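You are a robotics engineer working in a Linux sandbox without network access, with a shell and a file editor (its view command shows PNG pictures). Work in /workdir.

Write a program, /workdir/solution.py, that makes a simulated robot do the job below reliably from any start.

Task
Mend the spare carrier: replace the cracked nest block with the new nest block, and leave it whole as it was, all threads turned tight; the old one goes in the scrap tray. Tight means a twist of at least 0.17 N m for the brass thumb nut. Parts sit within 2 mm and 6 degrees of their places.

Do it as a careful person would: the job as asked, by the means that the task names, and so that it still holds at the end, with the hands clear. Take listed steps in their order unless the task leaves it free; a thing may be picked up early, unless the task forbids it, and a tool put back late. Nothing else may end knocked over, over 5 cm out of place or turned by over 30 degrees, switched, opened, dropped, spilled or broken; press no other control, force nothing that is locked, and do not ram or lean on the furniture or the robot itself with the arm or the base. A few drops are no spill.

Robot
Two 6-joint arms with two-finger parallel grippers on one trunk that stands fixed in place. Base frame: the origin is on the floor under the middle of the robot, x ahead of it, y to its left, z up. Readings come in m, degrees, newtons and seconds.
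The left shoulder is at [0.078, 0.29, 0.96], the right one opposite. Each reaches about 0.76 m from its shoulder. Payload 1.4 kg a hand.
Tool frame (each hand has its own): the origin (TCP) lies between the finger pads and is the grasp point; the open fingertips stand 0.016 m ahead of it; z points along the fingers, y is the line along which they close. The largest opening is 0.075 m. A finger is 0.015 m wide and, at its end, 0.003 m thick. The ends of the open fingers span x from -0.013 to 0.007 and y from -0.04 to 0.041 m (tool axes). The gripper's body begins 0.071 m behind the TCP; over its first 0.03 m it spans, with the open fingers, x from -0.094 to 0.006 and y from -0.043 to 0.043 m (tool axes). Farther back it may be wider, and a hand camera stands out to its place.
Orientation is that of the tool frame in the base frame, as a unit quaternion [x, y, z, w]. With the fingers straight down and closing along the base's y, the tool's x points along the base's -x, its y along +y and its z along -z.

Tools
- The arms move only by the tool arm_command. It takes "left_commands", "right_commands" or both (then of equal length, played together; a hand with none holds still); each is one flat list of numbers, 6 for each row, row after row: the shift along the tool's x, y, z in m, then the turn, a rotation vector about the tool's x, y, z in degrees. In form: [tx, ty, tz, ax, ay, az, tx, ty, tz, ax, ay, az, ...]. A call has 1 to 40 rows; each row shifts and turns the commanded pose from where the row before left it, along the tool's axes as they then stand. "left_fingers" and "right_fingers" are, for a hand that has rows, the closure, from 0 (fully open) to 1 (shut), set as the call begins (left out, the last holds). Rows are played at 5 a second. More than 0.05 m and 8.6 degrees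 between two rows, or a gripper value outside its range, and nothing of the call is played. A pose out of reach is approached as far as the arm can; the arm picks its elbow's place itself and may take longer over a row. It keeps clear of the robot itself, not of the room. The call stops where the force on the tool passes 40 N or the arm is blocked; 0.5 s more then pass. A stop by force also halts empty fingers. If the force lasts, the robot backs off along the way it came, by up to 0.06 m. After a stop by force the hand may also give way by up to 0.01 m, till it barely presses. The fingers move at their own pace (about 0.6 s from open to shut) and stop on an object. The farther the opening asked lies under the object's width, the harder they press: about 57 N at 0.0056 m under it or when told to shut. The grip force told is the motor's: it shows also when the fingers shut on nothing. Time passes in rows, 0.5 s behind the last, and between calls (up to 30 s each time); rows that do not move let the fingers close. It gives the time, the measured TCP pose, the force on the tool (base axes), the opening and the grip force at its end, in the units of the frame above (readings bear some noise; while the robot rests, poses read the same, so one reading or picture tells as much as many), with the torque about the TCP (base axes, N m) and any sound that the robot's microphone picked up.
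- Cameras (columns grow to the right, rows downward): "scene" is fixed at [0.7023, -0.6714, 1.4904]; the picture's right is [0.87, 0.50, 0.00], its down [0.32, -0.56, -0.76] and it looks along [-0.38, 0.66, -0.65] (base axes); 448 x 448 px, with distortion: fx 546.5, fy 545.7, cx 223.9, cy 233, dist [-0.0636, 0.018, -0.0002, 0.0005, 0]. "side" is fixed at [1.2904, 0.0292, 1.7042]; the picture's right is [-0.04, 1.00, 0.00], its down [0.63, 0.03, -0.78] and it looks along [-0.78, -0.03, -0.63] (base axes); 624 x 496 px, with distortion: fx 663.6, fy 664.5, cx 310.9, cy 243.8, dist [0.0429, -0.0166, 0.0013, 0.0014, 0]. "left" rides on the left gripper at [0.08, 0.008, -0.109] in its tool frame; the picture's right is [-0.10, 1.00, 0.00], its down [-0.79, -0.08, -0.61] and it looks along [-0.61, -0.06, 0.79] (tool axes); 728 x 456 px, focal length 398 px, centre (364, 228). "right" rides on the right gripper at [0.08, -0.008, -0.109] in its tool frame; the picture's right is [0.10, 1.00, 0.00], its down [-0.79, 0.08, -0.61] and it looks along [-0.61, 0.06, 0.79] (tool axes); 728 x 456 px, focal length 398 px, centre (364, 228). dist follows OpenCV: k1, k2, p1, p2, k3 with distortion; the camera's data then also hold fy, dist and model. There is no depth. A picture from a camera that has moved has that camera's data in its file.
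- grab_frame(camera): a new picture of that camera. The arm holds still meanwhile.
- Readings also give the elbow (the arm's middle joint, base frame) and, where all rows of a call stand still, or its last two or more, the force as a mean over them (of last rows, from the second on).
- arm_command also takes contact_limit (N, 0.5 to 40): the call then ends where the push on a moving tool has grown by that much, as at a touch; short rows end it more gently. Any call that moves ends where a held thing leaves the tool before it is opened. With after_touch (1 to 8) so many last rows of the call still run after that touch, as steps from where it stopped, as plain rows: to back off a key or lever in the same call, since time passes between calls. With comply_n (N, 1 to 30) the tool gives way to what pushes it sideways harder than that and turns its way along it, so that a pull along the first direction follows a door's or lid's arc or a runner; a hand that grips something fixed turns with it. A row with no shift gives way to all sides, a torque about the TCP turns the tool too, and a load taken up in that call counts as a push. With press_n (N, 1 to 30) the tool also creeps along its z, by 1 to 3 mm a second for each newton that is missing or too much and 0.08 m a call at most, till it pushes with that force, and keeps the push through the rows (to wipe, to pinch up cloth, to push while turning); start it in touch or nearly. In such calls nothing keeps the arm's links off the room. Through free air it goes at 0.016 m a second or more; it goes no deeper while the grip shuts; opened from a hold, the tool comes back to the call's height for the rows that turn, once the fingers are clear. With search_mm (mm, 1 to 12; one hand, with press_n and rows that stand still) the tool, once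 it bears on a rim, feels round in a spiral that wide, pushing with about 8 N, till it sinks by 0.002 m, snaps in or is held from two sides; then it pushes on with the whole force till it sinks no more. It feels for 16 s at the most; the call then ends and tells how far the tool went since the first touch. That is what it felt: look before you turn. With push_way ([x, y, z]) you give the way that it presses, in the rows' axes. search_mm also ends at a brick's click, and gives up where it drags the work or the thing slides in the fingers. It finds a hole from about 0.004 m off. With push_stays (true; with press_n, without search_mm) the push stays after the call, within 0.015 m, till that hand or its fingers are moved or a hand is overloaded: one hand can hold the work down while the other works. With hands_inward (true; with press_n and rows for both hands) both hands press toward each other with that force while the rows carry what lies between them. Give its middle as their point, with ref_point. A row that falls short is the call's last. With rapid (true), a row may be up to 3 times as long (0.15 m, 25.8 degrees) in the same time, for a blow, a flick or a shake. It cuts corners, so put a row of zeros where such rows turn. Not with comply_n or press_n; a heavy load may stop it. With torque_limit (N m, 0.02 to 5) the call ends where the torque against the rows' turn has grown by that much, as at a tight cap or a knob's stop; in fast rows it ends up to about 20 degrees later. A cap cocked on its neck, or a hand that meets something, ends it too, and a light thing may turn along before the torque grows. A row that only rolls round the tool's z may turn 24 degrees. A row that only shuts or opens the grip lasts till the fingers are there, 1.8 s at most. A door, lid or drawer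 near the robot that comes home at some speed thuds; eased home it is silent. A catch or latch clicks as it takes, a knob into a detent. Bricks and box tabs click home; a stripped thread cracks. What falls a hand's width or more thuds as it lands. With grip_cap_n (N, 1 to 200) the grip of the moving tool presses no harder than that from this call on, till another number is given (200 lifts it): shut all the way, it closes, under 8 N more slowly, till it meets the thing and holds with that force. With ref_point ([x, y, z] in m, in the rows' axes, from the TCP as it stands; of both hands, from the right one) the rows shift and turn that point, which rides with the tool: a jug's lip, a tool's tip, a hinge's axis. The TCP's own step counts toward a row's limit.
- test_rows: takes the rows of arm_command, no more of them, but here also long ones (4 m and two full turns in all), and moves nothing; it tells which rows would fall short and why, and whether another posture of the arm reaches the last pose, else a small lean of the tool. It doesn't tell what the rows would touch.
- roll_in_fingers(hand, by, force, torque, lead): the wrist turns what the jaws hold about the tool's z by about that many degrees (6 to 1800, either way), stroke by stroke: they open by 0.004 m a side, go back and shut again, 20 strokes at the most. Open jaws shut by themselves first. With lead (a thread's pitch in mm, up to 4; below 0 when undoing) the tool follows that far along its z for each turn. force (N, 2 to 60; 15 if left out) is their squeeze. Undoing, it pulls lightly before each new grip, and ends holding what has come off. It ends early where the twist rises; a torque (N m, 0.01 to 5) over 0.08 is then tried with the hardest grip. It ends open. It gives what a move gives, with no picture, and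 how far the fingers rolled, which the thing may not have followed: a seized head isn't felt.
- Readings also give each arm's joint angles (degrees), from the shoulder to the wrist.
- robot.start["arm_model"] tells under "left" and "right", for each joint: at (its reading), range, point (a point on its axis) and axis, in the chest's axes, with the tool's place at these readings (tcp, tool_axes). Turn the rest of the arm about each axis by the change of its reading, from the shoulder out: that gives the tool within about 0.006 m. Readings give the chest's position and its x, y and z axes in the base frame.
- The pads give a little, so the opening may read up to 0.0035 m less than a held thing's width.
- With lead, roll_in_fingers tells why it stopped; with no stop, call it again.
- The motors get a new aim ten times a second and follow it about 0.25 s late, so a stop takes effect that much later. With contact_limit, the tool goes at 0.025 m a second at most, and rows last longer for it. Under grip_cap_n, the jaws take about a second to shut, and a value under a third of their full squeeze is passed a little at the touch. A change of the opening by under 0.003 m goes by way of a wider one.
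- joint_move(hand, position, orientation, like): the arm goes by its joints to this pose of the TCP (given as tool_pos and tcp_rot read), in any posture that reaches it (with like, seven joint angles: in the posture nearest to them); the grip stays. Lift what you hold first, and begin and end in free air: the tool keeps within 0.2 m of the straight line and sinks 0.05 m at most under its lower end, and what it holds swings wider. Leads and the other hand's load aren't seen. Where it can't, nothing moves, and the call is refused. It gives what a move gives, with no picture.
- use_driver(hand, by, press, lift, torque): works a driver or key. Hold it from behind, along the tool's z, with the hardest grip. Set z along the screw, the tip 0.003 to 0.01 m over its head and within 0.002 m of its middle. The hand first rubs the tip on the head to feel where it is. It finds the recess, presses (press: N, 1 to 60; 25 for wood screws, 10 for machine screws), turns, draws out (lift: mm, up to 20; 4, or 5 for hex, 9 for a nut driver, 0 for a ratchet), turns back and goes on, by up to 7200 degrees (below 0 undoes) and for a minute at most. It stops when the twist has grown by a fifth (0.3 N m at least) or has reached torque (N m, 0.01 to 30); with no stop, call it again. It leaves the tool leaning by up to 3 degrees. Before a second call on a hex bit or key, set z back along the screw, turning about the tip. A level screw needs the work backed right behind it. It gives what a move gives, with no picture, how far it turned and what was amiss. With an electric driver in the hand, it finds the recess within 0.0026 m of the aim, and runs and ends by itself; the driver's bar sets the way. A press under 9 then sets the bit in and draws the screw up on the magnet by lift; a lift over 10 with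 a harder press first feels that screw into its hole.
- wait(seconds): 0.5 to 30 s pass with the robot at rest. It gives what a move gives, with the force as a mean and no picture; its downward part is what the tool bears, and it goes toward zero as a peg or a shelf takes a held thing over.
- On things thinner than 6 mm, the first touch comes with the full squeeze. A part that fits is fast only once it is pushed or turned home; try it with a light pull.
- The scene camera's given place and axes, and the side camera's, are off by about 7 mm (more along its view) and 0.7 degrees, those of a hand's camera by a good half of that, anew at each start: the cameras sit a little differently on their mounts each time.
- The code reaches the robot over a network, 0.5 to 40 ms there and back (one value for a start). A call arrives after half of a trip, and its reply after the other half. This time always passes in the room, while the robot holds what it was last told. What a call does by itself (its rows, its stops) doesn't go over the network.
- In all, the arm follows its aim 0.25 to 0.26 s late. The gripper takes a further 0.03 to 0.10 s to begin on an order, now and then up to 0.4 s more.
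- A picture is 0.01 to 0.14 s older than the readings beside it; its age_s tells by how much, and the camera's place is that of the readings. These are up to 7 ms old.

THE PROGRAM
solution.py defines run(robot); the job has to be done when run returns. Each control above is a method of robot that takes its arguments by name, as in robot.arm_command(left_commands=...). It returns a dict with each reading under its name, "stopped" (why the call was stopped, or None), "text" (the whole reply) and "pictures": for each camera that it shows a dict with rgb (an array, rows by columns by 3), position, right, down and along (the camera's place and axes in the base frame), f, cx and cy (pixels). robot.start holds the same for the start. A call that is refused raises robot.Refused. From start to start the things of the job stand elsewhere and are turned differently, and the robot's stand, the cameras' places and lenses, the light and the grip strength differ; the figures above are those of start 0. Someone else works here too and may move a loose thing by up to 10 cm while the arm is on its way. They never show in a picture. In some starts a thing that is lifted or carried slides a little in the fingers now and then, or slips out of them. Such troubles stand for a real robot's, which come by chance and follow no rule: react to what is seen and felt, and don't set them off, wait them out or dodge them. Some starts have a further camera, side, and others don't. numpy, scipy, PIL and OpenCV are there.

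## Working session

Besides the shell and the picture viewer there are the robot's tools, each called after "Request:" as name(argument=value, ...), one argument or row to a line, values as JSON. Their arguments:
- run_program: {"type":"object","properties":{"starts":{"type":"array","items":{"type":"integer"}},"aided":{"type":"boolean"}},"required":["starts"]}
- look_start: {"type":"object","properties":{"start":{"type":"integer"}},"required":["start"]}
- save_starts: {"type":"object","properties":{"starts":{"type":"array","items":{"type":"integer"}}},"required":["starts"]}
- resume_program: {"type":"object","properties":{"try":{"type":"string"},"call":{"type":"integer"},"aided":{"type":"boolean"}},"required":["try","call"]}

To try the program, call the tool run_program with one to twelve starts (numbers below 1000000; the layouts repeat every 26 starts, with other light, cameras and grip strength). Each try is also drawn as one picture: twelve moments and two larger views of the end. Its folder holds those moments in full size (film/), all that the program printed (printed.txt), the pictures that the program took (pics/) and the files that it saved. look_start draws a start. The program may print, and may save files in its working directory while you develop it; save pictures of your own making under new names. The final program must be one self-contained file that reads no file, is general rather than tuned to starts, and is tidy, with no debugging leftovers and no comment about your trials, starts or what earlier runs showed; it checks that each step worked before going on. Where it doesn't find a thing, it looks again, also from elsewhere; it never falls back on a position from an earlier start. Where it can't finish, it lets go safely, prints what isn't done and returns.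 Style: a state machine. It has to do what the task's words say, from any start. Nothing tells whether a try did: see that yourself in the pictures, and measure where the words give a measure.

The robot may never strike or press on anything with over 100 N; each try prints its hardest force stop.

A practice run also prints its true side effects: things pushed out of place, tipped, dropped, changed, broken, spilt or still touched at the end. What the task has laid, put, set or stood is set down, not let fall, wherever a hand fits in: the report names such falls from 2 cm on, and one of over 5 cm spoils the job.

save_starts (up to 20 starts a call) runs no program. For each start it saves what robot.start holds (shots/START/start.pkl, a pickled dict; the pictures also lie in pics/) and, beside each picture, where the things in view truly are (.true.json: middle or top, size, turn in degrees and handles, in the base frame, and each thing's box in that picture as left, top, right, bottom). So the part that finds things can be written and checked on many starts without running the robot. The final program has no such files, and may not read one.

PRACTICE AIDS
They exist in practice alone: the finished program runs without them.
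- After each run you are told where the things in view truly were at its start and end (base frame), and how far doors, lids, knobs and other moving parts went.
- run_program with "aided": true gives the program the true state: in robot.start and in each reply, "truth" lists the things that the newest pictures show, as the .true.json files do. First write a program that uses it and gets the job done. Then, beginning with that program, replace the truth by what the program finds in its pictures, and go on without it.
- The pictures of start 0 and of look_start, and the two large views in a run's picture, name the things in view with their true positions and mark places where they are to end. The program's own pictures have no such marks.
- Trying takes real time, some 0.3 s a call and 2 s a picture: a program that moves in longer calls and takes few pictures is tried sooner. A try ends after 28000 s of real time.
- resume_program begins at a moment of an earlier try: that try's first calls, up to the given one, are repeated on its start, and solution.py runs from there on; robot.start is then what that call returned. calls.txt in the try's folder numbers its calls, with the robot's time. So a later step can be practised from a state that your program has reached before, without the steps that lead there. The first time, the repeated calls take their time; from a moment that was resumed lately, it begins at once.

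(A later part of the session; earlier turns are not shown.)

```bash
cd /workdir; for s in 2 5 9 22 24 25; do echo "## $s $(tail -1 runs/022_start$s/log.txt)"; grep -E " nut " runs/022_start$s/log.txt | awk '{printf "%s:%.2f/%.2f(%s) ", $3, $5-$9, $7-$9, $9} END{print ""}'; done; sed -n '/== swing_out end 1/,$p' runs/022_start9/log.txt | cut -c1-150 | sed 's/TRUE \[.*//' | head -60
```

```text
## 2 == end call 349 clock 441 real 756
1:0.27/0.00(0.00) 1:0.09/0.01(0.47) 1:0.07/0.02(0.94) 1:0.07/0.02(1.41) 1:0.08/0.03(1.88) 1:0.10/0.03(2.35) 1:0.08/0.04(2.82) 1:0.06/0.05(3.29) 1:0.06/0.05(3.76) 1:0.09/0.06(4.23) 1:0.10/0.06(4.70) 1:0.10/0.08(5.16) -1:-0.20/0.00(0.00) -1:0.20/0.00(0.31) -1:0.23/0.01(0.63) -1:0.22/0.02(0.95) -1:0.16/0.03(1.27) -1:0.22/0.04(1.59) -1:0.19/0.05(1.91) -1:0.16/0.07(2.22) -1:1.20/1.08(1.54) -1:0.20/0.09(2.86) -1:0.19/0.10(3.18) -1:1.13/1.11(2.50) -1:0.20/0.11(3.82) -1:0.17/0.13(4.13) -1:0.16/0.13(4.45) -1:0.13/0.12(4.78) -1:0.15/0.13(5.09) 
## 5 == end call 391 clock 487 real 825
1:0.19/0.00(0.00) 1:0.03/0.00(0.46) 1:0.03/0.01(0.91) 1:0.05/0.01(1.37) 1:0.04/0.02(1.82) 1:0.00/0.02(2.28) 1:0.04/0.03(2.73) 1:0.03/0.03(3.19) 1:0.03/0.04(3.64) 1:0.01/0.04(4.09) 1:0.99/1.04(3.55) 1:0.02/0.04(5.00) 1:0.21/0.04(5.26) -1:0.12/0.00(0.00) -1:0.22/0.00(0.50) -1:0.21/0.01(1.00) -1:0.21/0.03(1.50) -1:0.25/0.05(1.99) -1:0.25/0.07(2.49) -1:0.26/0.08(2.99) -1:0.27/0.10(3.49) -1:0.27/0.12(3.99) -1:0.35/0.15(4.48) -1:0.31/0.17(4.98) -1:0.00/0.19(5.11) 
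## 9 == end call 139 clock 185 real 341
1:0.22/0.00(0.00) 1:0.07/0.02(0.57) 1:0.07/0.02(1.16) 1:0.06/0.02(1.74) 1:0.13/0.03(2.32) 1:0.08/0.04(2.90) 1:0.05/0.05(3.48) 1:0.07/0.04(4.07) 1:0.06/0.05(4.65) 1:0.07/0.05(5.23) 
## 22 == end call 343 clock 451 real 780
1:0.22/0.00(0.00) 1:0.14/0.01(0.57) 1:0.13/0.02(1.13) 1:0.17/0.03(1.70) 1:0.18/0.04(2.27) 1:0.17/0.05(2.84) 1:0.19/0.06(3.41) 1:0.20/0.09(3.97) 1:1.19/1.11(3.53) 1:0.20/0.12(5.10) -1:-0.31/0.00(0.00) -1:0.08/-0.01(0.42) -1:0.03/0.00(0.83) -1:0.05/0.00(1.25) -1:0.07/0.01(1.66) -1:0.09/0.01(2.08) -1:0.06/0.01(2.50) -1:0.10/0.02(2.91) -1:0.06/0.03(3.33) -1:0.04/0.04(3.74) -1:0.05/0.03(4.16) -1:0.07/0.03(4.58) -1:0.05/0.04(4.99) -1:-0.40/0.04(5.26) 
## 24 == end call 314 clock 414 real 753
1:0.24/0.00(0.00) 1:0.11/0.00(0.59) 1:0.12/0.01(1.17) 1:0.12/0.01(1.76) 1:0.12/0.02(2.34) 1:0.12/0.03(2.92) 1:1.13/1.05(2.50) 1:0.11/0.05(4.09) 1:0.12/0.06(4.67) 1:0.09/0.07(5.23) -1:-0.15/0.00(0.00) -1:0.20/0.01(0.42) -1:0.12/0.02(0.85) -1:0.12/0.02(1.28) -1:0.13/0.03(1.71) -1:0.11/0.04(2.14) -1:0.05/0.04(2.57) -1:0.05/0.05(3.00) -1:0.10/0.06(3.42) -1:0.05/0.05(3.86) -1:0.05/0.05(4.29) -1:0.06/0.05(4.72) -1:0.22/0.05(5.15) 
## 25 == end call 286 clock 392 real 686
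1:0.17/0.00(0.00) 1:0.07/0.01(0.58) 1:0.08/0.00(1.17) 1:0.12/0.01(1.75) 1:0.10/0.02(2.33) 1:0.14/0.04(2.91) 1:0.10/0.04(3.50) 1:0.08/0.05(4.08) 1:0.10/0.06(4.66) 1:0.07/0.06(5.24) -1:0.12/0.00(0.00) -1:0.16/0.00(0.57) -1:0.22/0.02(1.13) -1:0.22/0.03(1.70) -1:0.23/0.05(2.27) -1:0.26/0.06(2.84) -1:0.20/0.08(3.41) -1:0.25/0.10(3.98) -1:1.26/1.12(3.54) -1:0.22/0.13(5.12) 
== swing_out end 1 brown call 67 clock 114 real 235
   [70] see left C [432.    9.2] -0.3 tip [ 0.2 74.7 54.4] op 32.8 
   [70] strap 1 [ 0.6 10.3] TRUE 0 z 10 tilt 0
   [71] settle miss [-0.6 -1.2 -0.2 -0.2 -0.   0.2] F [-0.2 -1.2  1.8]
   [72] see left C [432.    9.1] -0.4 tip [-0.4 82.4 34.2] op 32.8 
   [73] settle miss [ 1.6  0.1 -0.   0.  -0.4 -0. ] F [-1.6  2.1  2.8]
   [74] see left C [431.2   8.4] -0.5 tip [-1.2 77.8 25.2] op 32.8 
   [76] settle miss [ 0.2 -0.9  0.  -0.  -0.2 -0.1] F [ 3.7 -0.2  1.9]
   [77] jaws 0 -> 19.1 tip [ 0.8 72.6 20.8] F [ 1.7 -0.2  1.9]
   [79] see left C [431.1   8.3] -0.5 tip [-1.1 74.5 25.8] op 19.1 
   [79] heldstrap 1 seen 15.1 expected 15.3 top 15.3 TRUE 1 z 15 tilt 1
   [81] see left C [431.    8.3] -0.4 tip [-6.9 73.8 25.9] op 19.1 
   [83] see left C [430.6   8.2] -0.2 tip [-22.6  53.9  26.2] op 19.1 
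   [86] settle miss [ 1.7 -1.1 -0.7  0.4 -0.8  0.1] F [-3.9  4.1 -2.6]
   [87] settle miss [ 0.5  0.4  0.3 -0.2  0.  -0. ] F [ 0.6 -0.7  4.2]
   [88] jaws 23.5 -> 23.0 tip [-18.6  48.   11.5] F [-0.4 -0.6  2.5]
   [92] see left C [431.3   8.7] -0.1 tip [-22.9  48.5  54.2] op 32.9 
   [92] strap 1 [99.5  0.3] TRUE 100 z 0 tilt 0
!! swing_out: the strap lies at 100 degrees and 0 mm, not at 88 and 0
== swing_out end 1 brown call 93 clock 142 real 279
   [96] see left C [430.6   8.3] -0.2 tip [-18.6  51.1  52.4] op 32.9 
   [96] strap 1 [99.4  0.7] TRUE 100 z 0 tilt 0
   [97] settle miss [-1.1 -0.6 -0.1  0.3 -0.2 -0.4] F [1.1 1.  2.9]
   [98] see left C [430.5   8.3] -0.2 tip [-27.   48.3  24.2] op 32.9 
   [99] settle miss [-0.4 -0.5  1.1 -0.1  0.  -0. ] F [-1.2 -1.9  2. ]
   [100] see left C [430.8   8.9] -0.0 tip [-23.6  46.6  14.7] op 32.9 
   [106] settle miss [ 1.1  1.6 -1.7  0.7 -0.3  0.2] F [-1.3  0.7  0.7]
!! swing_out: the fingers do not get down beside the strap
== swing_out end 1 brown call 107 clock 154 real 296
   [110] see left C [430.4   8.7] -0.0 tip [-17.8  49.2  53. ] op 32.9 
   [110] strap 1 [99.6  0.7] TRUE 100 z 0 tilt 0
   [111] settle miss [ 0.2 -0.9  0.2  0.3  0.2 -0.4] F [0.4 0.3 3.5]
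   [112] see left C [430.2   8.6] -0.1 tip [-28.   48.6  23.8] op 32.9 
   [113] settle miss [-0.2 -1.2 -0.7  0.6 -0.4  0.1] F [-2.8  2.4  0.8]
   [114] see left C [430.5   9.4] 0.1 tip [-24.   47.1  16.2] op 32.9 
   [120] settle miss [ 1.   0.8 -2.9  0.3  0.   0.4] F [-4.7  4.9  2.3]
!! swing_out: the fingers do not get down beside the strap
== swing_out end 1 brown call 121 clock 167 real 313
   [124] see left C [430.1   9.2] 0.0 tip [-18.8  51.3  49.6] op 32.9 
   [124] strap 1 [99.5  0.7] TRUE 100 z 0 tilt 0
   [127] settle miss [-0.6 -1.6  0.9 -0.3 -0.  -0.4] F [-1.1  2.6  0.3]
   [128] see left C [429.9   9. ] 0.0 tip [-27.6  49.5  22.5] op 32.9 
   [130] settle miss [-0.  -0.4  0.2  0.2 -0.2  0.5] F [ 1.1 -1.8  2. ]
   [131] see left C [430.4   9.8] 0.2 tip [-24.7  45.9  15.3] op 32.9 
   [137] settle miss [-2.4  1.3 -4.   0.5  0.8 -0.1] F [-0.2 -2.3  3.9]
!! swing_out: the fingers do not get down beside the strap
== swing_out end 1 brown call 138 clock 182 real 338
!! Not done: free the cracked block; put it in the scrap tray; seat the new block; clamp it and tighten the nuts.
== end call 139 clock 185 real 341
```

```bash
cd /workdir && wc -l dev/core.py dev/job.py dev/devrun.py && cat dev/core.py
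```

```text
  708 dev/core.py
  902 dev/job.py
  103 dev/devrun.py
 1713 total
from collections import Counter
from types import SimpleNamespace

import cv2
import numpy as np
from scipy.spatial.transform import Rotation

MM = 0.001
TABLE = 0.800
PLATE = TABLE + 0.022
inv = np.linalg.inv


class Trouble(Exception):
    """A step has not worked; the message says what was seen or felt."""


# ---------------------------------------------------------------- poses

def rotation(vector):
    return cv2.Rodrigues(np.asarray(vector, float))[0]


def rotation_vector(matrix):
    return Rotation.from_matrix(matrix).as_rotvec()


def frame(turn, place):
    pose = np.eye(4)
    pose[:3, :3], pose[:3, 3] = turn, place
    return pose


def at(x=0.0, y=0.0, z=0.0, yaw=0.0, pitch=0.0, roll=0.0):
    """A pose from millimetres and degrees."""
    turn = Rotation.from_euler('ZYX', [yaw, pitch, roll], degrees=True).as_matrix()
    return frame(turn, np.array([x, y, z], float) * MM)


def twist(step):
    """A pose from a shift and a rotation vector."""
    return frame(rotation(step[3:]), step[:3])


def untwist(pose):
    return np.r_[pose[:3, 3], rotation_vector(pose[:3, :3])]


def nudged(pose, step):
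    """The pose shifted and turned about its own origin, in the outer axes."""
    return frame(rotation(step[3:]) @ pose[:3, :3], pose[:3, 3] + step[:3])


def gap(pose, goal):
    """The step that nudges pose into goal."""
    return np.r_[goal[:3, 3] - pose[:3, 3], rotation_vector(goal[:3, :3] @ pose[:3, :3].T)]


def apply(pose, points):
    return np.asarray(points) @ pose[:3, :3].T + pose[:3, 3]


def offset(pose, origin):
    """Where a pose lies from another, in that one's axes: millimetres and degrees."""
    step = untwist(inv(origin) @ pose)
    return np.r_[step[:3] / MM, np.degrees(step[3:])]


def heading(pose):
    return np.degrees(np.arctan2(pose[1, 0], pose[0, 0]))


def wrap(angle, period=360.0):
    return (angle + period / 2) % period - period / 2


def spread(shift, lift, tilt, yaw):
    """Standard deviations of a pose, from millimetres and degrees."""
    return np.r_[np.array([shift, shift, lift]) * MM, np.radians([tilt, tilt, yaw])]


# ---------------------------------------------------------------- outlines of the things

class Outline:
    """Edge points of a thing, and the solids that hide what lies behind it (given in mm).

    A point may have a side that is the brighter, and a side from which alone it is an edge."""

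    def __init__(self, parts=()):
        self.points, self.tangents, self.bright, self.facing = (np.zeros((0, 3)) for _ in range(4))
        self.boxes, self.discs, self.parts = [], [], list(parts)
        for shape, pose in parts:
            self.add(apply(pose, shape.points) / MM, *(v @ pose[:3, :3].T for v in (shape.tangents, shape.bright, shape.facing)))

    def add(self, points, tangents, bright, facing=(0, 0, 0)):
        self.points = np.vstack([self.points, points * MM])
        self.tangents = np.vstack([self.tangents, np.broadcast_to(tangents, points.shape)])
        self.bright = np.vstack([self.bright, np.broadcast_to(bright, points.shape)])
        self.facing = np.vstack([self.facing, np.broadcast_to(facing, points.shape)])

    def line(self, a, b, step=2.5, bright=(0, 0, 0), facing=(0, 0, 0)):
        a, b = np.array(a, float), np.array(b, float)
        length = np.linalg.norm(b - a)
        count = max(1, round(length / step))
        self.add(a + np.outer((np.arange(count) + 0.5) / count, b - a), (b - a) / length, bright, facing)

    def rect(self, x0, x1, y0, y1, z, bright=0, step=2.5, facing=0):
        """bright and facing: 1 for the inside, -1 for the outside."""
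        corners = np.array([(x0, y0, z), (x1, y0, z), (x1, y1, z), (x0, y1, z)], float)
        for a, b in zip(corners, np.roll(corners, 1, axis=0)):
            inward = np.sign(corners.mean(0) - (a + b) / 2) * (a == b) * (1, 1, 0)
            self.line(a, b, step, bright * inward, facing * inward)

    def posts(self, x, y, z0, z1):
        """The four upright edges of a box round the origin."""
        for corner in ((x, y), (x, -y), (-x, y), (-x, -y)):
            self.line((*corner, z0), (*corner, z1), step=2)

    def circle(self, x, y, z, radius, bright=0, count=16):
        angles = np.arange(count) * 2 * np.pi / count
        out = np.c_[np.cos(angles), np.sin(angles), np.zeros(count)]
        self.add(np.array([x, y, z]) + radius * out, np.cross([0, 0, 1], out), -bright * out)

    def box(self, x0, x1, y0, y1, z0, z1):
        self.boxes.append(np.sort(np.array([(x0, y0, z0), (x1, y1, z1)]) * MM, axis=0))

    def disc(self, x, y, z0, z1, radius):
        self.discs.append(np.array([x, y, z0, z1, radius]) * MM)

    def hides(self, points, eye, skin=0.0002):
        rays = eye - points
        rays[np.abs(rays) < 1e-9] = 1e-9
        hidden = np.zeros(len(points), bool)
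        for shape, pose in self.parts:
            hidden |= shape.hides(apply(inv(pose), points), apply(inv(pose), eye))
        for low, high in self.boxes:
            a, b = (low + skin - points) / rays, (high - skin - points) / rays
            hidden |= np.maximum(a, b).min(1) > np.minimum(a, b).max(1).clip(0)
        for x, y, z0, z1, radius in self.discs:
            aside = points[:, :2] - (x, y)
            square, mixed = (rays[:, :2] ** 2).sum(1), (aside * rays[:, :2]).sum(1)
            root = np.sqrt((mixed ** 2 - square * ((aside ** 2).sum(1) - (radius - skin) ** 2)).clip(0))
            a, b = (z0 + skin - points[:, 2]) / rays[:, 2], (z1 - skin - points[:, 2]) / rays[:, 2]
            enter = np.maximum((-mixed - root) / square, np.minimum(a, b)).clip(0)
            hidden |= np.minimum((-mixed + root) / square, np.maximum(a, b)) > enter
        return hidden


STUD = 52.0
STRAP_FOOT, STRAP_TOP, NUT_HEIGHT = 10.0, 22.0, 14.0
PINS = ((-12, 30), (12, -30))


def carrier_outline():
    """Origin: the middle of the plate's top; y runs along the straps; the label is at -x."""
    shape = Outline()
    shape.rect(-79.7, 79.7, -79.7, 79.7, -1.2, -1, 4, facing=1)
    shape.rect(-79.7, 79.7, -79.7, 79.7, -15.2, -1, 4, facing=-1)
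    shape.box(-79, 79, -79, 79, -15, -1.2)
    shape.rect(-70.6, -57.4, -32.15, 32.15, 0.1, 1)
    for end in (-1, 1):
        shape.box(-15, 15, 66 * end, 79 * end, 0, 10)
        for y in (66 * end, 79 * end):
            shape.line((-12, y, 10), (12, y, 10), 1.5)
        for side in (-1, 1):
            shape.circle(66 * side, 66 * end, 0.3, 6, 1, 20)
            shape.box(12 * side, 15 * side, 66 * end, 79 * end, 0, 14)
            shape.line((15 * side, 66 * end, 0), (15 * side, 79 * end, 0), 1.5, (-side, 0, 0))
            for x, facing in ((12, side), (15, -side)):
                shape.line((x * side, 66 * end, 14), (x * side, 79 * end, 14), 1.5, facing=(facing, 0, 0))
            for y in (66 * end, 79 * end):
                shape.line((15 * side, y, 0), (15 * side, y, 14), 1.5)
    return shape


def block_outline():
    """Origin: the middle of the block's foot; y runs along it."""
    shape = Outline()
    shape.rect(-20, 20, -37, 37, 0, 1)
    shape.box(-20, 20, -37, 37, 0, 10)
    shape.rect(-20, 20, -22, 22, 24)
    shape.box(-20, 20, -22, 22, 9, 24)
    shape.rect(-15.9, 15.9, -21.9, 21.9, 28)
    shape.rect(-13.5, 13.5, -19.5, 19.5, 28)
    shape.rect(-7, 7, -12, 12, 24.1, -1, 2)
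    shape.posts(20, 37, 0, 10)
    shape.posts(20, 22, 10, 24)
    for end, (x, y) in zip((1, -1), PINS):
        shape.line((-20, 37 * end, 10), (20, 37 * end, 10))
        shape.circle(x, y, 10, 3.3, -1, 12)
        shape.box(13.5 * end, 15.9 * end, -21.9, 21.9, 23, 28)
        shape.box(-15.9, 15.9, 19.5 * end, 21.9 * end, 23, 28)
        for side in (-1, 1):
            shape.line((20 * side, 22 * end, 10), (20 * side, 37 * end, 10))
    return shape


def strap_outline():
    """Origin: the middle of the strap's underside, on the stud; y runs along it."""
    shape = Outline()
    shape.rect(-10, 10, -26, 26, 12, 0, 1.5)
    shape.rect(-10, 10, -26, 26, 0.2, 0, 2.5)
    shape.posts(10, 26, 0, 12)
    shape.box(-10, 10, -26, 26, 0, 12)
    return shape


def nut_outline():
    """Origin: the middle of the nut's underside."""
    shape = Outline()
    shape.circle(0, 0, 13.3, 12, 0, 48)
    shape.circle(0, 0, 0.5, 12, 0, 48)
    shape.circle(0, 0, 14, 3.3, -1, 16)
    shape.disc(0, 0, 0, 13.3, 12)
    return shape


def tray_outline():
    """The scrap tray. Origin: the middle of its foot; y runs along it."""
    shape = Outline()
    for side in (-1, 1):
        for inset, z in ((0, 31.5), (3, 31.5), (0, 1.5)):
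            shape.line(((62 - inset) * side, -66, z), ((62 - inset) * side, 66, z), step=4)
            shape.line((-53, (75 - inset) * side, z), (53, (75 - inset) * side, z), step=4)
        shape.box(59 * side, 62 * side, -72, 72, 0, 31.5)
        shape.box(-59, 59, 72 * side, 75 * side, 0, 31.5)
    shape.box(-61, 61, -74, 74, 0, 4)
    return shape


CARRIER, BLOCK, STRAP, NUT, TRAY = carrier_outline(), block_outline(), strap_outline(), nut_outline(), tray_outline()
HUES = {'yellow': (36.5, 66), 'brown': (23.5, 36.5), 'orange': (10, 27)}
FINGERTIP = 14.5


def finger_corners(opening, side):
    """Tip (inner, outer), kink, shoulder, the tip's far corner, and the pad's far end, in tool axes."""
    corners = np.array([(6.1, -0.2, 15.2), (6.1, 2.73, 15.2), (6.39, 7.42, -12.08),
                        (6.13, 21.46, -45), (-8.22, -0.2, 13.5), (-45.9, 1.84, -30)])
    return (corners + (0, opening / 2, 0)) * (1, side, 1)


def finger_outline(opening):
    shape = Outline()
    for side in (-1, 1):
        corners = finger_corners(opening, side)
        for a, b, step in ((0, 1, 1), (1, 2, 2), (2, 3, 2.2), (0, 4, 3), (4, 5, 3)):
            shape.line(corners[a], corners[b], step)
    return shape


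# ---------------------------------------------------------------- pictures

PLAN_CELL = 2.0
PLAN = np.arange(0.1, 0.85, PLAN_CELL * MM), np.arange(-0.65, 0.65, PLAN_CELL * MM)


class View:
    """A picture with its camera's pose; outlines are searched for and fitted in it."""

    def __init__(self, picture):
        self.rgb = np.ascontiguousarray(picture['rgb'], np.uint8)
        axes = np.array([picture['right'], picture['down'], picture['along']]).T
        self.pose = frame(Rotation.from_matrix(axes).as_matrix(), picture['position'])
        self.focal = np.array([picture['f'], picture.get('fy', picture['f'])])
        self.centre = np.array([picture['cx'], picture['cy']])
        if picture.get('dist') is not None:
            lens = np.array([[self.focal[0], 0, self.centre[0]], [0, self.focal[1], self.centre[1]], [0, 0, 1]])
            self.rgb = cv2.undistort(self.rgb, lens, np.array(picture['dist'], float))
        self.lab = cv2.GaussianBlur(cv2.cvtColor(self.rgb.astype(np.float32) / 255, cv2.COLOR_RGB2Lab), (0, 0), 0.7)
        self.free = np.zeros(self.rgb.shape[:2], np.uint8)
        self.free[3:-3, 3:-3] = 1
        self.edge_maps = {}

    def project(self, points):
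        """Pixels of points that are given in the camera's axes."""
        return points[..., :2] / points[..., 2:].clip(0.01) * self.focal + self.centre

    def cells(self, pixels):
        rows, columns = self.free.shape
        whole = np.rint(pixels).astype(int)
        return whole[..., 1].clip(0, rows - 1), whole[..., 0].clip(0, columns - 1)

    def mask_fingers(self, mount, opening):
        cover = np.zeros_like(self.free)
        cover[380:] = 1
        for side in (-1, 1):
            corners = self.project(apply(inv(mount), finger_corners(opening, side) * MM))
            tip, outer, kink, shoulder, far, end = corners
            polygon = [far, tip, outer, kink, shoulder, 3 * shoulder - 2 * kink, 3 * end - 2 * far]
            cv2.fillPoly(cover, [np.rint(polygon).astype(np.int32)], 1)
        self.free[cv2.dilate(cover, np.ones((9, 9), np.uint8)) > 0] = 0

    def colour(self, name):
        """For each pixel: 1 where it has the named colour."""
        hue, saturation, value = cv2.split(cv2.cvtColor(
            cv2.GaussianBlur(self.rgb, (0, 0), 0.7).astype(np.float32) / 255, cv2.COLOR_RGB2HSV))
        low, high = HUES[name]
        return ((hue > low) & (hue < high) & (value > 0.12) & (self.free > 0)) * ((saturation - 0.3) / 0.1).clip(0, 1)

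    def share_of(self, name, pose, points, others=()):
        """The share of these points of a thing (mm) that show the named colour, hidden ones aside."""
        points = apply(pose, np.array(points) * MM)
        for solid, place in others:
            points = points[~solid.hides(apply(inv(place), points), apply(inv(place), self.pose[:3, 3]))]
        cells = self.cells(self.project(apply(inv(self.pose), points)))
        return float(self.colour(name)[cells].sum() / max(1, self.free[cells].sum()))

    def patches(self, name, height, area):
        """Places of patches of a colour on a level plane, those nearest to the area (square mm) first."""
        grid = np.dstack([*np.meshgrid(*PLAN, indexing='ij'), np.full((len(PLAN[0]), len(PLAN[1])), height)])
        pixels = self.project(apply(inv(self.pose), grid)).clip(-9, 9999).astype(np.float32)
        plan = cv2.remap(self.colour(name).astype(np.float32), pixels, None, cv2.INTER_LINEAR)
        mask = cv2.morphologyEx((plan > 0.5).astype(np.uint8), cv2.MORPH_CLOSE, np.ones((3, 3)))
        mask = cv2.morphologyEx(mask, cv2.MORPH_OPEN, np.ones((3, 3)))
        found = []
        for contour in cv2.findContours(mask, cv2.RETR_EXTERNAL, cv2.CHAIN_APPROX_SIMPLE)[0]:
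            misfit = abs(np.log((cv2.contourArea(cv2.convexHull(contour)) * PLAN_CELL ** 2 + 1) / area))
            if misfit < 1.4:
                column, row = cv2.minAreaRect(contour)[0]
                found.append((misfit, (PLAN[0][0] + row * PLAN_CELL * MM, PLAN[1][0] + column * PLAN_CELL * MM)))
        return [place for _, place in sorted(found)]

    def unhidden(self, shape, pose, others):
        clear = ((apply(inv(pose), self.pose[:3, 3]) - shape.points) * shape.facing).sum(1) >= 0
        for solid, place in [(shape, pose), *others]:
            back = inv(place)
            clear &= ~solid.hides(apply(back @ pose, shape.points), apply(back, self.pose[:3, 3]))
        return clear

    def normals(self, shape, pose, chosen):
        """Pixels of the chosen edge points, their normals, and the side that should be the brighter."""
        local = inv(self.pose) @ pose
        points = shape.points[chosen]
        pixels = self.project(apply(local, points))
        along = self.project(apply(local, points + 1e-4 * shape.tangents[chosen])) - pixels
        normals = along[:, ::-1] * (-1, 1) / (np.linalg.norm(along, axis=1, keepdims=True) + 1e-12)
        brighter = self.project(apply(local, points + 1e-4 * shape.bright[chosen])) - pixels
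        return pixels, normals, np.sign((brighter * normals).sum(1))

    def edges(self, blur):
        """For each of eight directions: how much of an edge lies across it near each pixel."""
< truncated lines 348-419 >
... = int(np.clip(round(0.6 * step * scale), 1, 3))
        starts = self.search(shape, poses, reach, step, blur, others, keep=3)
        radii = (3 * blur + 1, 2 * blur + 1, blur + 1, 2, 2)
        return max((self.fit(shape, start, sigma, radii, others) for start in starts), key=lambda fit: fit[1] * fit[2] ** 0.5)


def level(place, height, yaw=0.0):
    """An upright pose at a place on the bench (m)."""
    return frame(at(yaw=yaw)[:3, :3], (place[0], place[1], height))


def levelled(pose, height):
    return level(pose[:2, 3], height, heading(pose))


# ---------------------------------------------------------------- an arm

class Chain:
    """The kinematics of the six moving joints."""
    JOINTS = [0, 1, 3, 4, 5, 6]

    def __init__(self, start, hand):
        model, chest = start['arm_model'][hand], frame(np.array(start['chest axes']).T, start['chest position'])
        self.zero = np.radians(model['at'])[self.JOINTS]
        self.limits = np.radians(model['range'])[self.JOINTS]
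        self.limits[5] *= 0.95
        self.points = apply(chest, model['point'])[self.JOINTS]
        axes = (np.array(model['axis']) @ chest[:3, :3].T)[self.JOINTS]
        self.axes = axes / np.linalg.norm(axes, axis=1, keepdims=True)
        tool = chest @ frame(np.array(model['tool_axes']).T, model['tcp'])
        self.tool = frame(Rotation.from_matrix(tool[:3, :3]).as_matrix(), tool[:3, 3])

    def forward(self, joints):
        """The tool's pose and its Jacobian."""
        moved, points, axes = np.eye(4), np.zeros((6, 3)), np.zeros((6, 3))
        for i, (point, axis) in enumerate(zip(self.points, self.axes)):
            points[i], axes[i] = apply(moved, point), moved[:3, :3] @ axis
            turn = rotation(axis * (joints[i] - self.zero[i]))
            moved = moved @ frame(turn, point - turn @ point)
        pose = moved @ self.tool
        return pose, np.vstack([np.cross(axes, pose[:3, 3] - points).T, axes.T])

    def solve(self, goal, joints):
        for _ in range(40):
            pose, jacobian = self.forward(joints)
            miss = gap(pose, goal)
            if np.abs(miss).max() < 1e-5:
                return joints
            step = np.linalg.solve(jacobian.T @ jacobian + 1e-5 * np.eye(6), jacobian.T @ miss)
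            joints = joints + step * min(1, 0.3 / np.abs(step).max())
        return None


class Arm:
    """Moves a hand to true poses: allows for the joints' friction and for the error of their readings."""
    FRICTION = np.radians([0.3, 3.0, 0.8, 0.65, 0.68, 0.6])  # the shoulder's is for a metre of reach
    SAG = np.radians([0, -0.2, 0, 0, 0, 0])
    SMALLEST = np.radians([0.08, 0.7, 0.2, 0.12, 0.12, 0.4])
    STRAIGHTEST = 35.0
    JOINT_ERROR = np.radians([1.2, 1.2, 1.2, 1.5, 1.5, 2.0])
    LOOSE_ERROR = spread(2.5, 2.5, 0.4, 0.4)

    def __init__(self, robot, hand):
        self.robot, self.hand = robot, hand
        self.chain = Chain(robot.start, hand)
        self.sticking = np.zeros((2, 6))
        self.errors = np.zeros(15)
        self.doubt = np.diag(np.r_[self.JOINT_ERROR, self.LOOSE_ERROR, np.ones(3)] ** 2)
        self.note(robot.start)
        self.command, self.last_look = self.read, self.joints
        self.mount = inv(self.read) @ View(robot.start['pictures'][hand]).pose
        self.nominal_mount, self.mount_share, self.astray = self.mount, 0.0, True
        self.calibrate(robot.start['pictures'][hand])

    def note(self, reply):
        self.reply = reply
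        self.joints = np.radians(reply[self.hand + '_joint angles'])[Chain.JOINTS]
        self.note_pose(frame(Rotation.from_quat(reply[self.hand + '_tcp_rot']).as_matrix(), reply[self.hand + '_tool_pos']))
        self.opening = reply[self.hand + '_opening'] / MM
        self.gripping = reply[self.hand + '_finger_force'] > 5
        self.moment = np.array(reply[self.hand + '_moment'])

    def note_pose(self, read):
        fine = self.chain.solve(read, self.joints)
        self.read, self.joints = read, self.joints if fine is None else fine

    def correction(self, joints):
        return self.chain.forward(joints)[1] @ self.errors[:6] + self.errors[6:12]

    @property
    def pose(self):
        return nudged(self.read, self.correction(self.joints))

    def joints_for(self, goal, near):
        """The joint readings at which the tool truly stands at the goal, or None."""
        for _ in range(2):
            near = self.chain.solve(nudged(goal, -self.correction(near)), near)
            if near is None:
                break
        return near

    def learn(self, carrier, seen, moved):
        """Kalman update of the reading errors from the carrier as seen; gives the carrier's level pose."""
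        keep = np.exp(-np.linalg.norm((self.joints - self.last_look) * (1, 1, 1, 1, 1, 0.3)) / 2 - 0.02)
        self.last_look = self.joints
        before = self.pose
        in_tool = inv(before) @ seen
        fade = np.r_[np.ones(6), np.full(6, keep), np.ones(3)]
        noise = np.r_[np.zeros(6), self.LOOSE_ERROR ** 2 * (1 - keep ** 2), np.ones(3) if moved else spread(0.3, 0, 0, 0.1)[[0, 1, 5]] ** 2]
        self.errors[12:] = 0
        self.errors, self.doubt = self.errors * fade, self.doubt * np.outer(fade, fade) + np.diag(noise)
        gain = None
        for _ in range(3):
            tool = self.pose
            seen = tool @ in_tool
            level = nudged(carrier, np.r_[self.errors[12:14], 0, 0, 0, self.errors[14]])
            if gain is None:
                lever = np.eye(6)
                lever[:3, 3:] = np.cross(np.eye(3), seen[:3, 3] - tool[:3, 3]).T
                slope = np.c_[lever @ self.chain.forward(self.joints)[1], lever, -np.eye(6)[:, [0, 1, 5]]]
                total = slope @ self.doubt @ slope.T + np.diag(spread(0.1, 0.2, 0.15, 0.1) ** 2)
                gain, first = self.doubt @ slope.T @ inv(total), self.errors
                self.doubt = self.doubt - gain @ slope @ self.doubt
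            self.errors = first + gain @ (gap(seen, level) + slope @ (self.errors - first))
        return nudged(carrier, np.r_[self.errors[12:14], 0, 0, 0, self.errors[14]])

    def look(self):
        picture = self.robot.grab_frame(camera=self.hand)['pictures'][self.hand]
        if self.mount_share < 0.85 and self.opening > 70:
            self.calibrate(picture)
        view = View(picture)
        self.note_pose(view.pose @ inv(self.nominal_mount))
        view.pose = self.pose @ self.mount
        view.mask_fingers(self.mount, self.opening)
        return view

    def calibrate(self, picture):
        """Finds where the camera truly sits on the hand, from the outline of the fingers."""
        view = View(picture)
        view.pose = np.eye(4)
        shape = Outline([(finger_outline(self.opening), inv(self.nominal_mount))])
        starts = view.search(shape, [at(z=z) for z in np.arange(-15, 15.1, 1.5)], 9, 0.6, 1, keep=3)
        for start in starts:
            shift, share, _ = view.fit(shape, start, spread(3, 5, 0.3, 0.3), (4, 3, 2, 2), prior=np.eye(4))
            if share > self.mount_share:
                self.mount, self.mount_share = self.nominal_mount @ inv(shift), share

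    def posture(self, goal):
        """The joints for a pose, with the elbow up and the wrist unflipped, or None."""
        side, (x, y) = (1 if self.hand == 'left' else -1), goal[:2, 3] - self.chain.points[0, :2]
        swivel = np.arctan2(-side * y, x)
        roll = np.radians(wrap(heading(goal) - 180)) + side * swivel
        return self.joints_for(goal, np.array([swivel, 0.6, 1.3, 0.9, 1.57, np.clip(roll, -2, 2)]))

    def room(self, *goals):
        """The least angle (degrees) that a joint has to spare at any of these poses."""
        least = 90.0
        for goal in goals:
            joints = self.posture(goal)
            if joints is None:
                return -90.0
            spare = np.minimum(joints - self.chain.limits[:, 0], self.chain.limits[:, 1] - joints)
            least = min(least, np.degrees(spare.min()), np.degrees(joints[2]) - self.STRAIGHTEST)
        return least

    def send(self, commands, **options):
        """Plays one row for each commanded pose."""
        rows, last = [], self.command
        for command in commands:
            whole, origin = gap(last, command), last
            size = max(np.linalg.norm(whole[:3]) / 0.045, np.linalg.norm(whole[3:]) / np.radians(8.3))
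            parts = int(size / (3 if options.get('rapid') else 1)) + 1
            for part in range(parts):
                pose = nudged(origin, whole * (part + 1) / parts)
                step = untwist(inv(last) @ pose)
                rows.append((np.r_[step[:3], np.degrees(step[3:])], pose))
                last = pose
        for first in range(0, len(rows), 40):
            batch = rows[first:first + 40]
            options[self.hand + '_commands'] = [float(value) for row, _ in batch for value in row]
            self.note(self.robot.arm_command(**options))
            self.command = batch[-1][1]
            if self.reply['stopped'] or 'out of reach' in self.reply['text']:
                self.command, self.astray = self.read, True
                raise Trouble('the %s arm stopped short: %s' % (self.hand, self.reply['stopped'] or 'out of reach'))

    def anchor(self):
        """Tells the arm, in free air, an absolute pose, so that its command is known exactly."""
        goal = self.read
        self.note(self.robot.joint_move(
            hand=self.hand, position=goal[:3, 3].tolist(), like=list(self.reply[self.hand + '_joint angles']),
            orientation=Rotation.from_matrix(goal[:3, :3]).as_quat().tolist()))
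        self.command, self.astray = goal, False

    def lead(self):
        """How far the commanded joints are ahead of the read ones."""
        commanded = self.chain.solve(self.command, self.joints)
        return np.zeros(6) if commanded is None else commanded - self.joints

    def friction(self, joints):
        reach = np.linalg.norm(self.chain.forward(joints)[0][:2, 3] - self.chain.points[0, :2])
        return self.FRICTION * (1, reach, 1, 1, 1, 1)

    def lag(self, joints):
        """The lead at which each joint moves backward (first row) and forward (second row)."""
        return (self.sticking + [[-1], [1]]) * self.friction(joints) + self.SAG

    def follow(self, path, rest=1, **options):
        """Plays a path of joint readings, each joint's command leading by its friction."""
        joints, lead, commands = self.joints, self.lead(), []
        for after in path:
            lead = np.clip(lead + 4 * (after - joints), *self.lag(after))
            joints = after
            commands.append(self.chain.forward(joints + lead)[0])
        self.send(commands + commands[-1:] * rest, **options)

    def move(self, *goals, pace=20.0, swing=7.5, **options):
        """Goes straight through the goals, by at most pace (mm) and swing (degrees) a row."""
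        path, last = [self.joints], self.pose
        for goal in goals:
            whole = gap(last, goal)
            parts = int(max(np.linalg.norm(whole[:3]) / MM / pace, np.degrees(np.linalg.norm(whole[3:])) / swing)) + 1
            for part in range(parts):
                path.append(self.joints_for(nudged(last, whole * (part + 1) / parts), path[-1]))
                if path[-1] is None:
                    raise Trouble('a pose is out of reach of the %s arm' % self.hand)
            last = goal
        self.follow(path[1:], rapid=swing > 8, **options)

    def raised(self, joints, height):
        """The joints with the shoulder lifted, where need be, till the tool is at that height."""
        joints = joints.copy()
        for _ in range(2):
            pose, jacobian = self.chain.forward(joints)
            joints[1] += max(0, height - pose[2, 3] - self.correction(joints)[2]) / min(jacobian[2, 1], -0.15)
        return joints

    def travel(self, goal):
        """Goes by the joints from one place in free air to another, in an arch."""
        target, start = self.posture(goal), self.pose
        if target is None:
            raise Trouble('a pose is out of reach of the %s arm' % self.hand)
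        distance = np.linalg.norm(goal[:3, 3] - start[:3, 3])
        parts = int(max(distance / 0.04, np.abs(target - self.joints).max() / np.radians(12), 2)) + 1
        path = []
        for share in np.arange(1, parts + 1) / parts:
            arch = min(0.04, 0.3 * distance) * min(1, 4 * share, 4 * (1 - share))
            height = start[2, 3] + share * (goal[2, 3] - start[2, 3]) + arch
            path.append(self.raised(self.joints + share * (target - self.joints), height))
        self.follow(path, rest=2, rapid=True)

    def miss(self, goal):
        return gap(self.pose, goal)

    def settle(self, goal, across=1.0, along=1.5, tries=6, axis=(0, 0, 1)):
        """Works the tool to the goal, to within so many mm across and along an axis.

        Only those joints are moved that have far enough to go; how hard they stick is learnt on the way."""
        weights = np.array([1, 1, 0.7, 0.04, 0.04, 0.06])
        self.sticking *= 0.8
        for _ in range(tries):
            miss = self.miss(goal)
            if np.linalg.norm(np.cross(miss[:3], axis)) < across * MM and abs(miss[:3] @ axis) < along * MM \
                    and np.linalg.norm(miss[3:]) < np.radians(1.5 * across):
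                return
            before, jacobian = self.joints, self.chain.forward(self.joints)[1] * weights[:, None]
            used = np.ones(6, bool)
            while True:
                step = np.zeros(6)
                step[used] = np.linalg.lstsq(jacobian[:, used], miss * weights, rcond=None)[0]
                worth = np.where(used, np.abs(step) / self.SMALLEST, np.inf)
                if worth.min() >= 1 or used.sum() == 1:
                    break
                used[worth.argmin()] = False
            way, lag, friction = ((step > 0).astype(int), np.arange(6)), self.lag(before), self.friction(before)
            rest = np.clip(self.lead(), lag.mean(0) - friction / 2, lag.mean(0) + friction / 2)
            self.send([self.chain.forward(before + np.where(used, step + lag[way], rest))[0]])
            self.sticking[way] += used * 0.5 * np.clip(before + step - self.joints, -0.008, 0.008) / friction
            self.sticking = self.sticking.clip(-1, 1)

    def jaws(self, opening, force=200.0):
        """Sets the fingers to an opening (mm), pressing with at most that force."""
        closure = float(np.clip(1 - opening / 75.0, 0, 1))
        self.send([self.command], grip_cap_n=force, **{self.hand + '_fingers': closure})


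def lifted(pose, height):
    return nudged(pose, [0, 0, height * MM, 0, 0, 0])


def grip_pose(x, y, z, yaw, pitch=0.0, roll=0.0):
    """The tool with the middle of its fingertips at a point (mm), fingers down, the camera toward -x at yaw 0.

    With a pitch the fingers point away from the camera's side."""
    return at(x, y, z, yaw, -pitch, roll) @ at(pitch=180) @ at(1.0, 0, -FINGERTIP)
```

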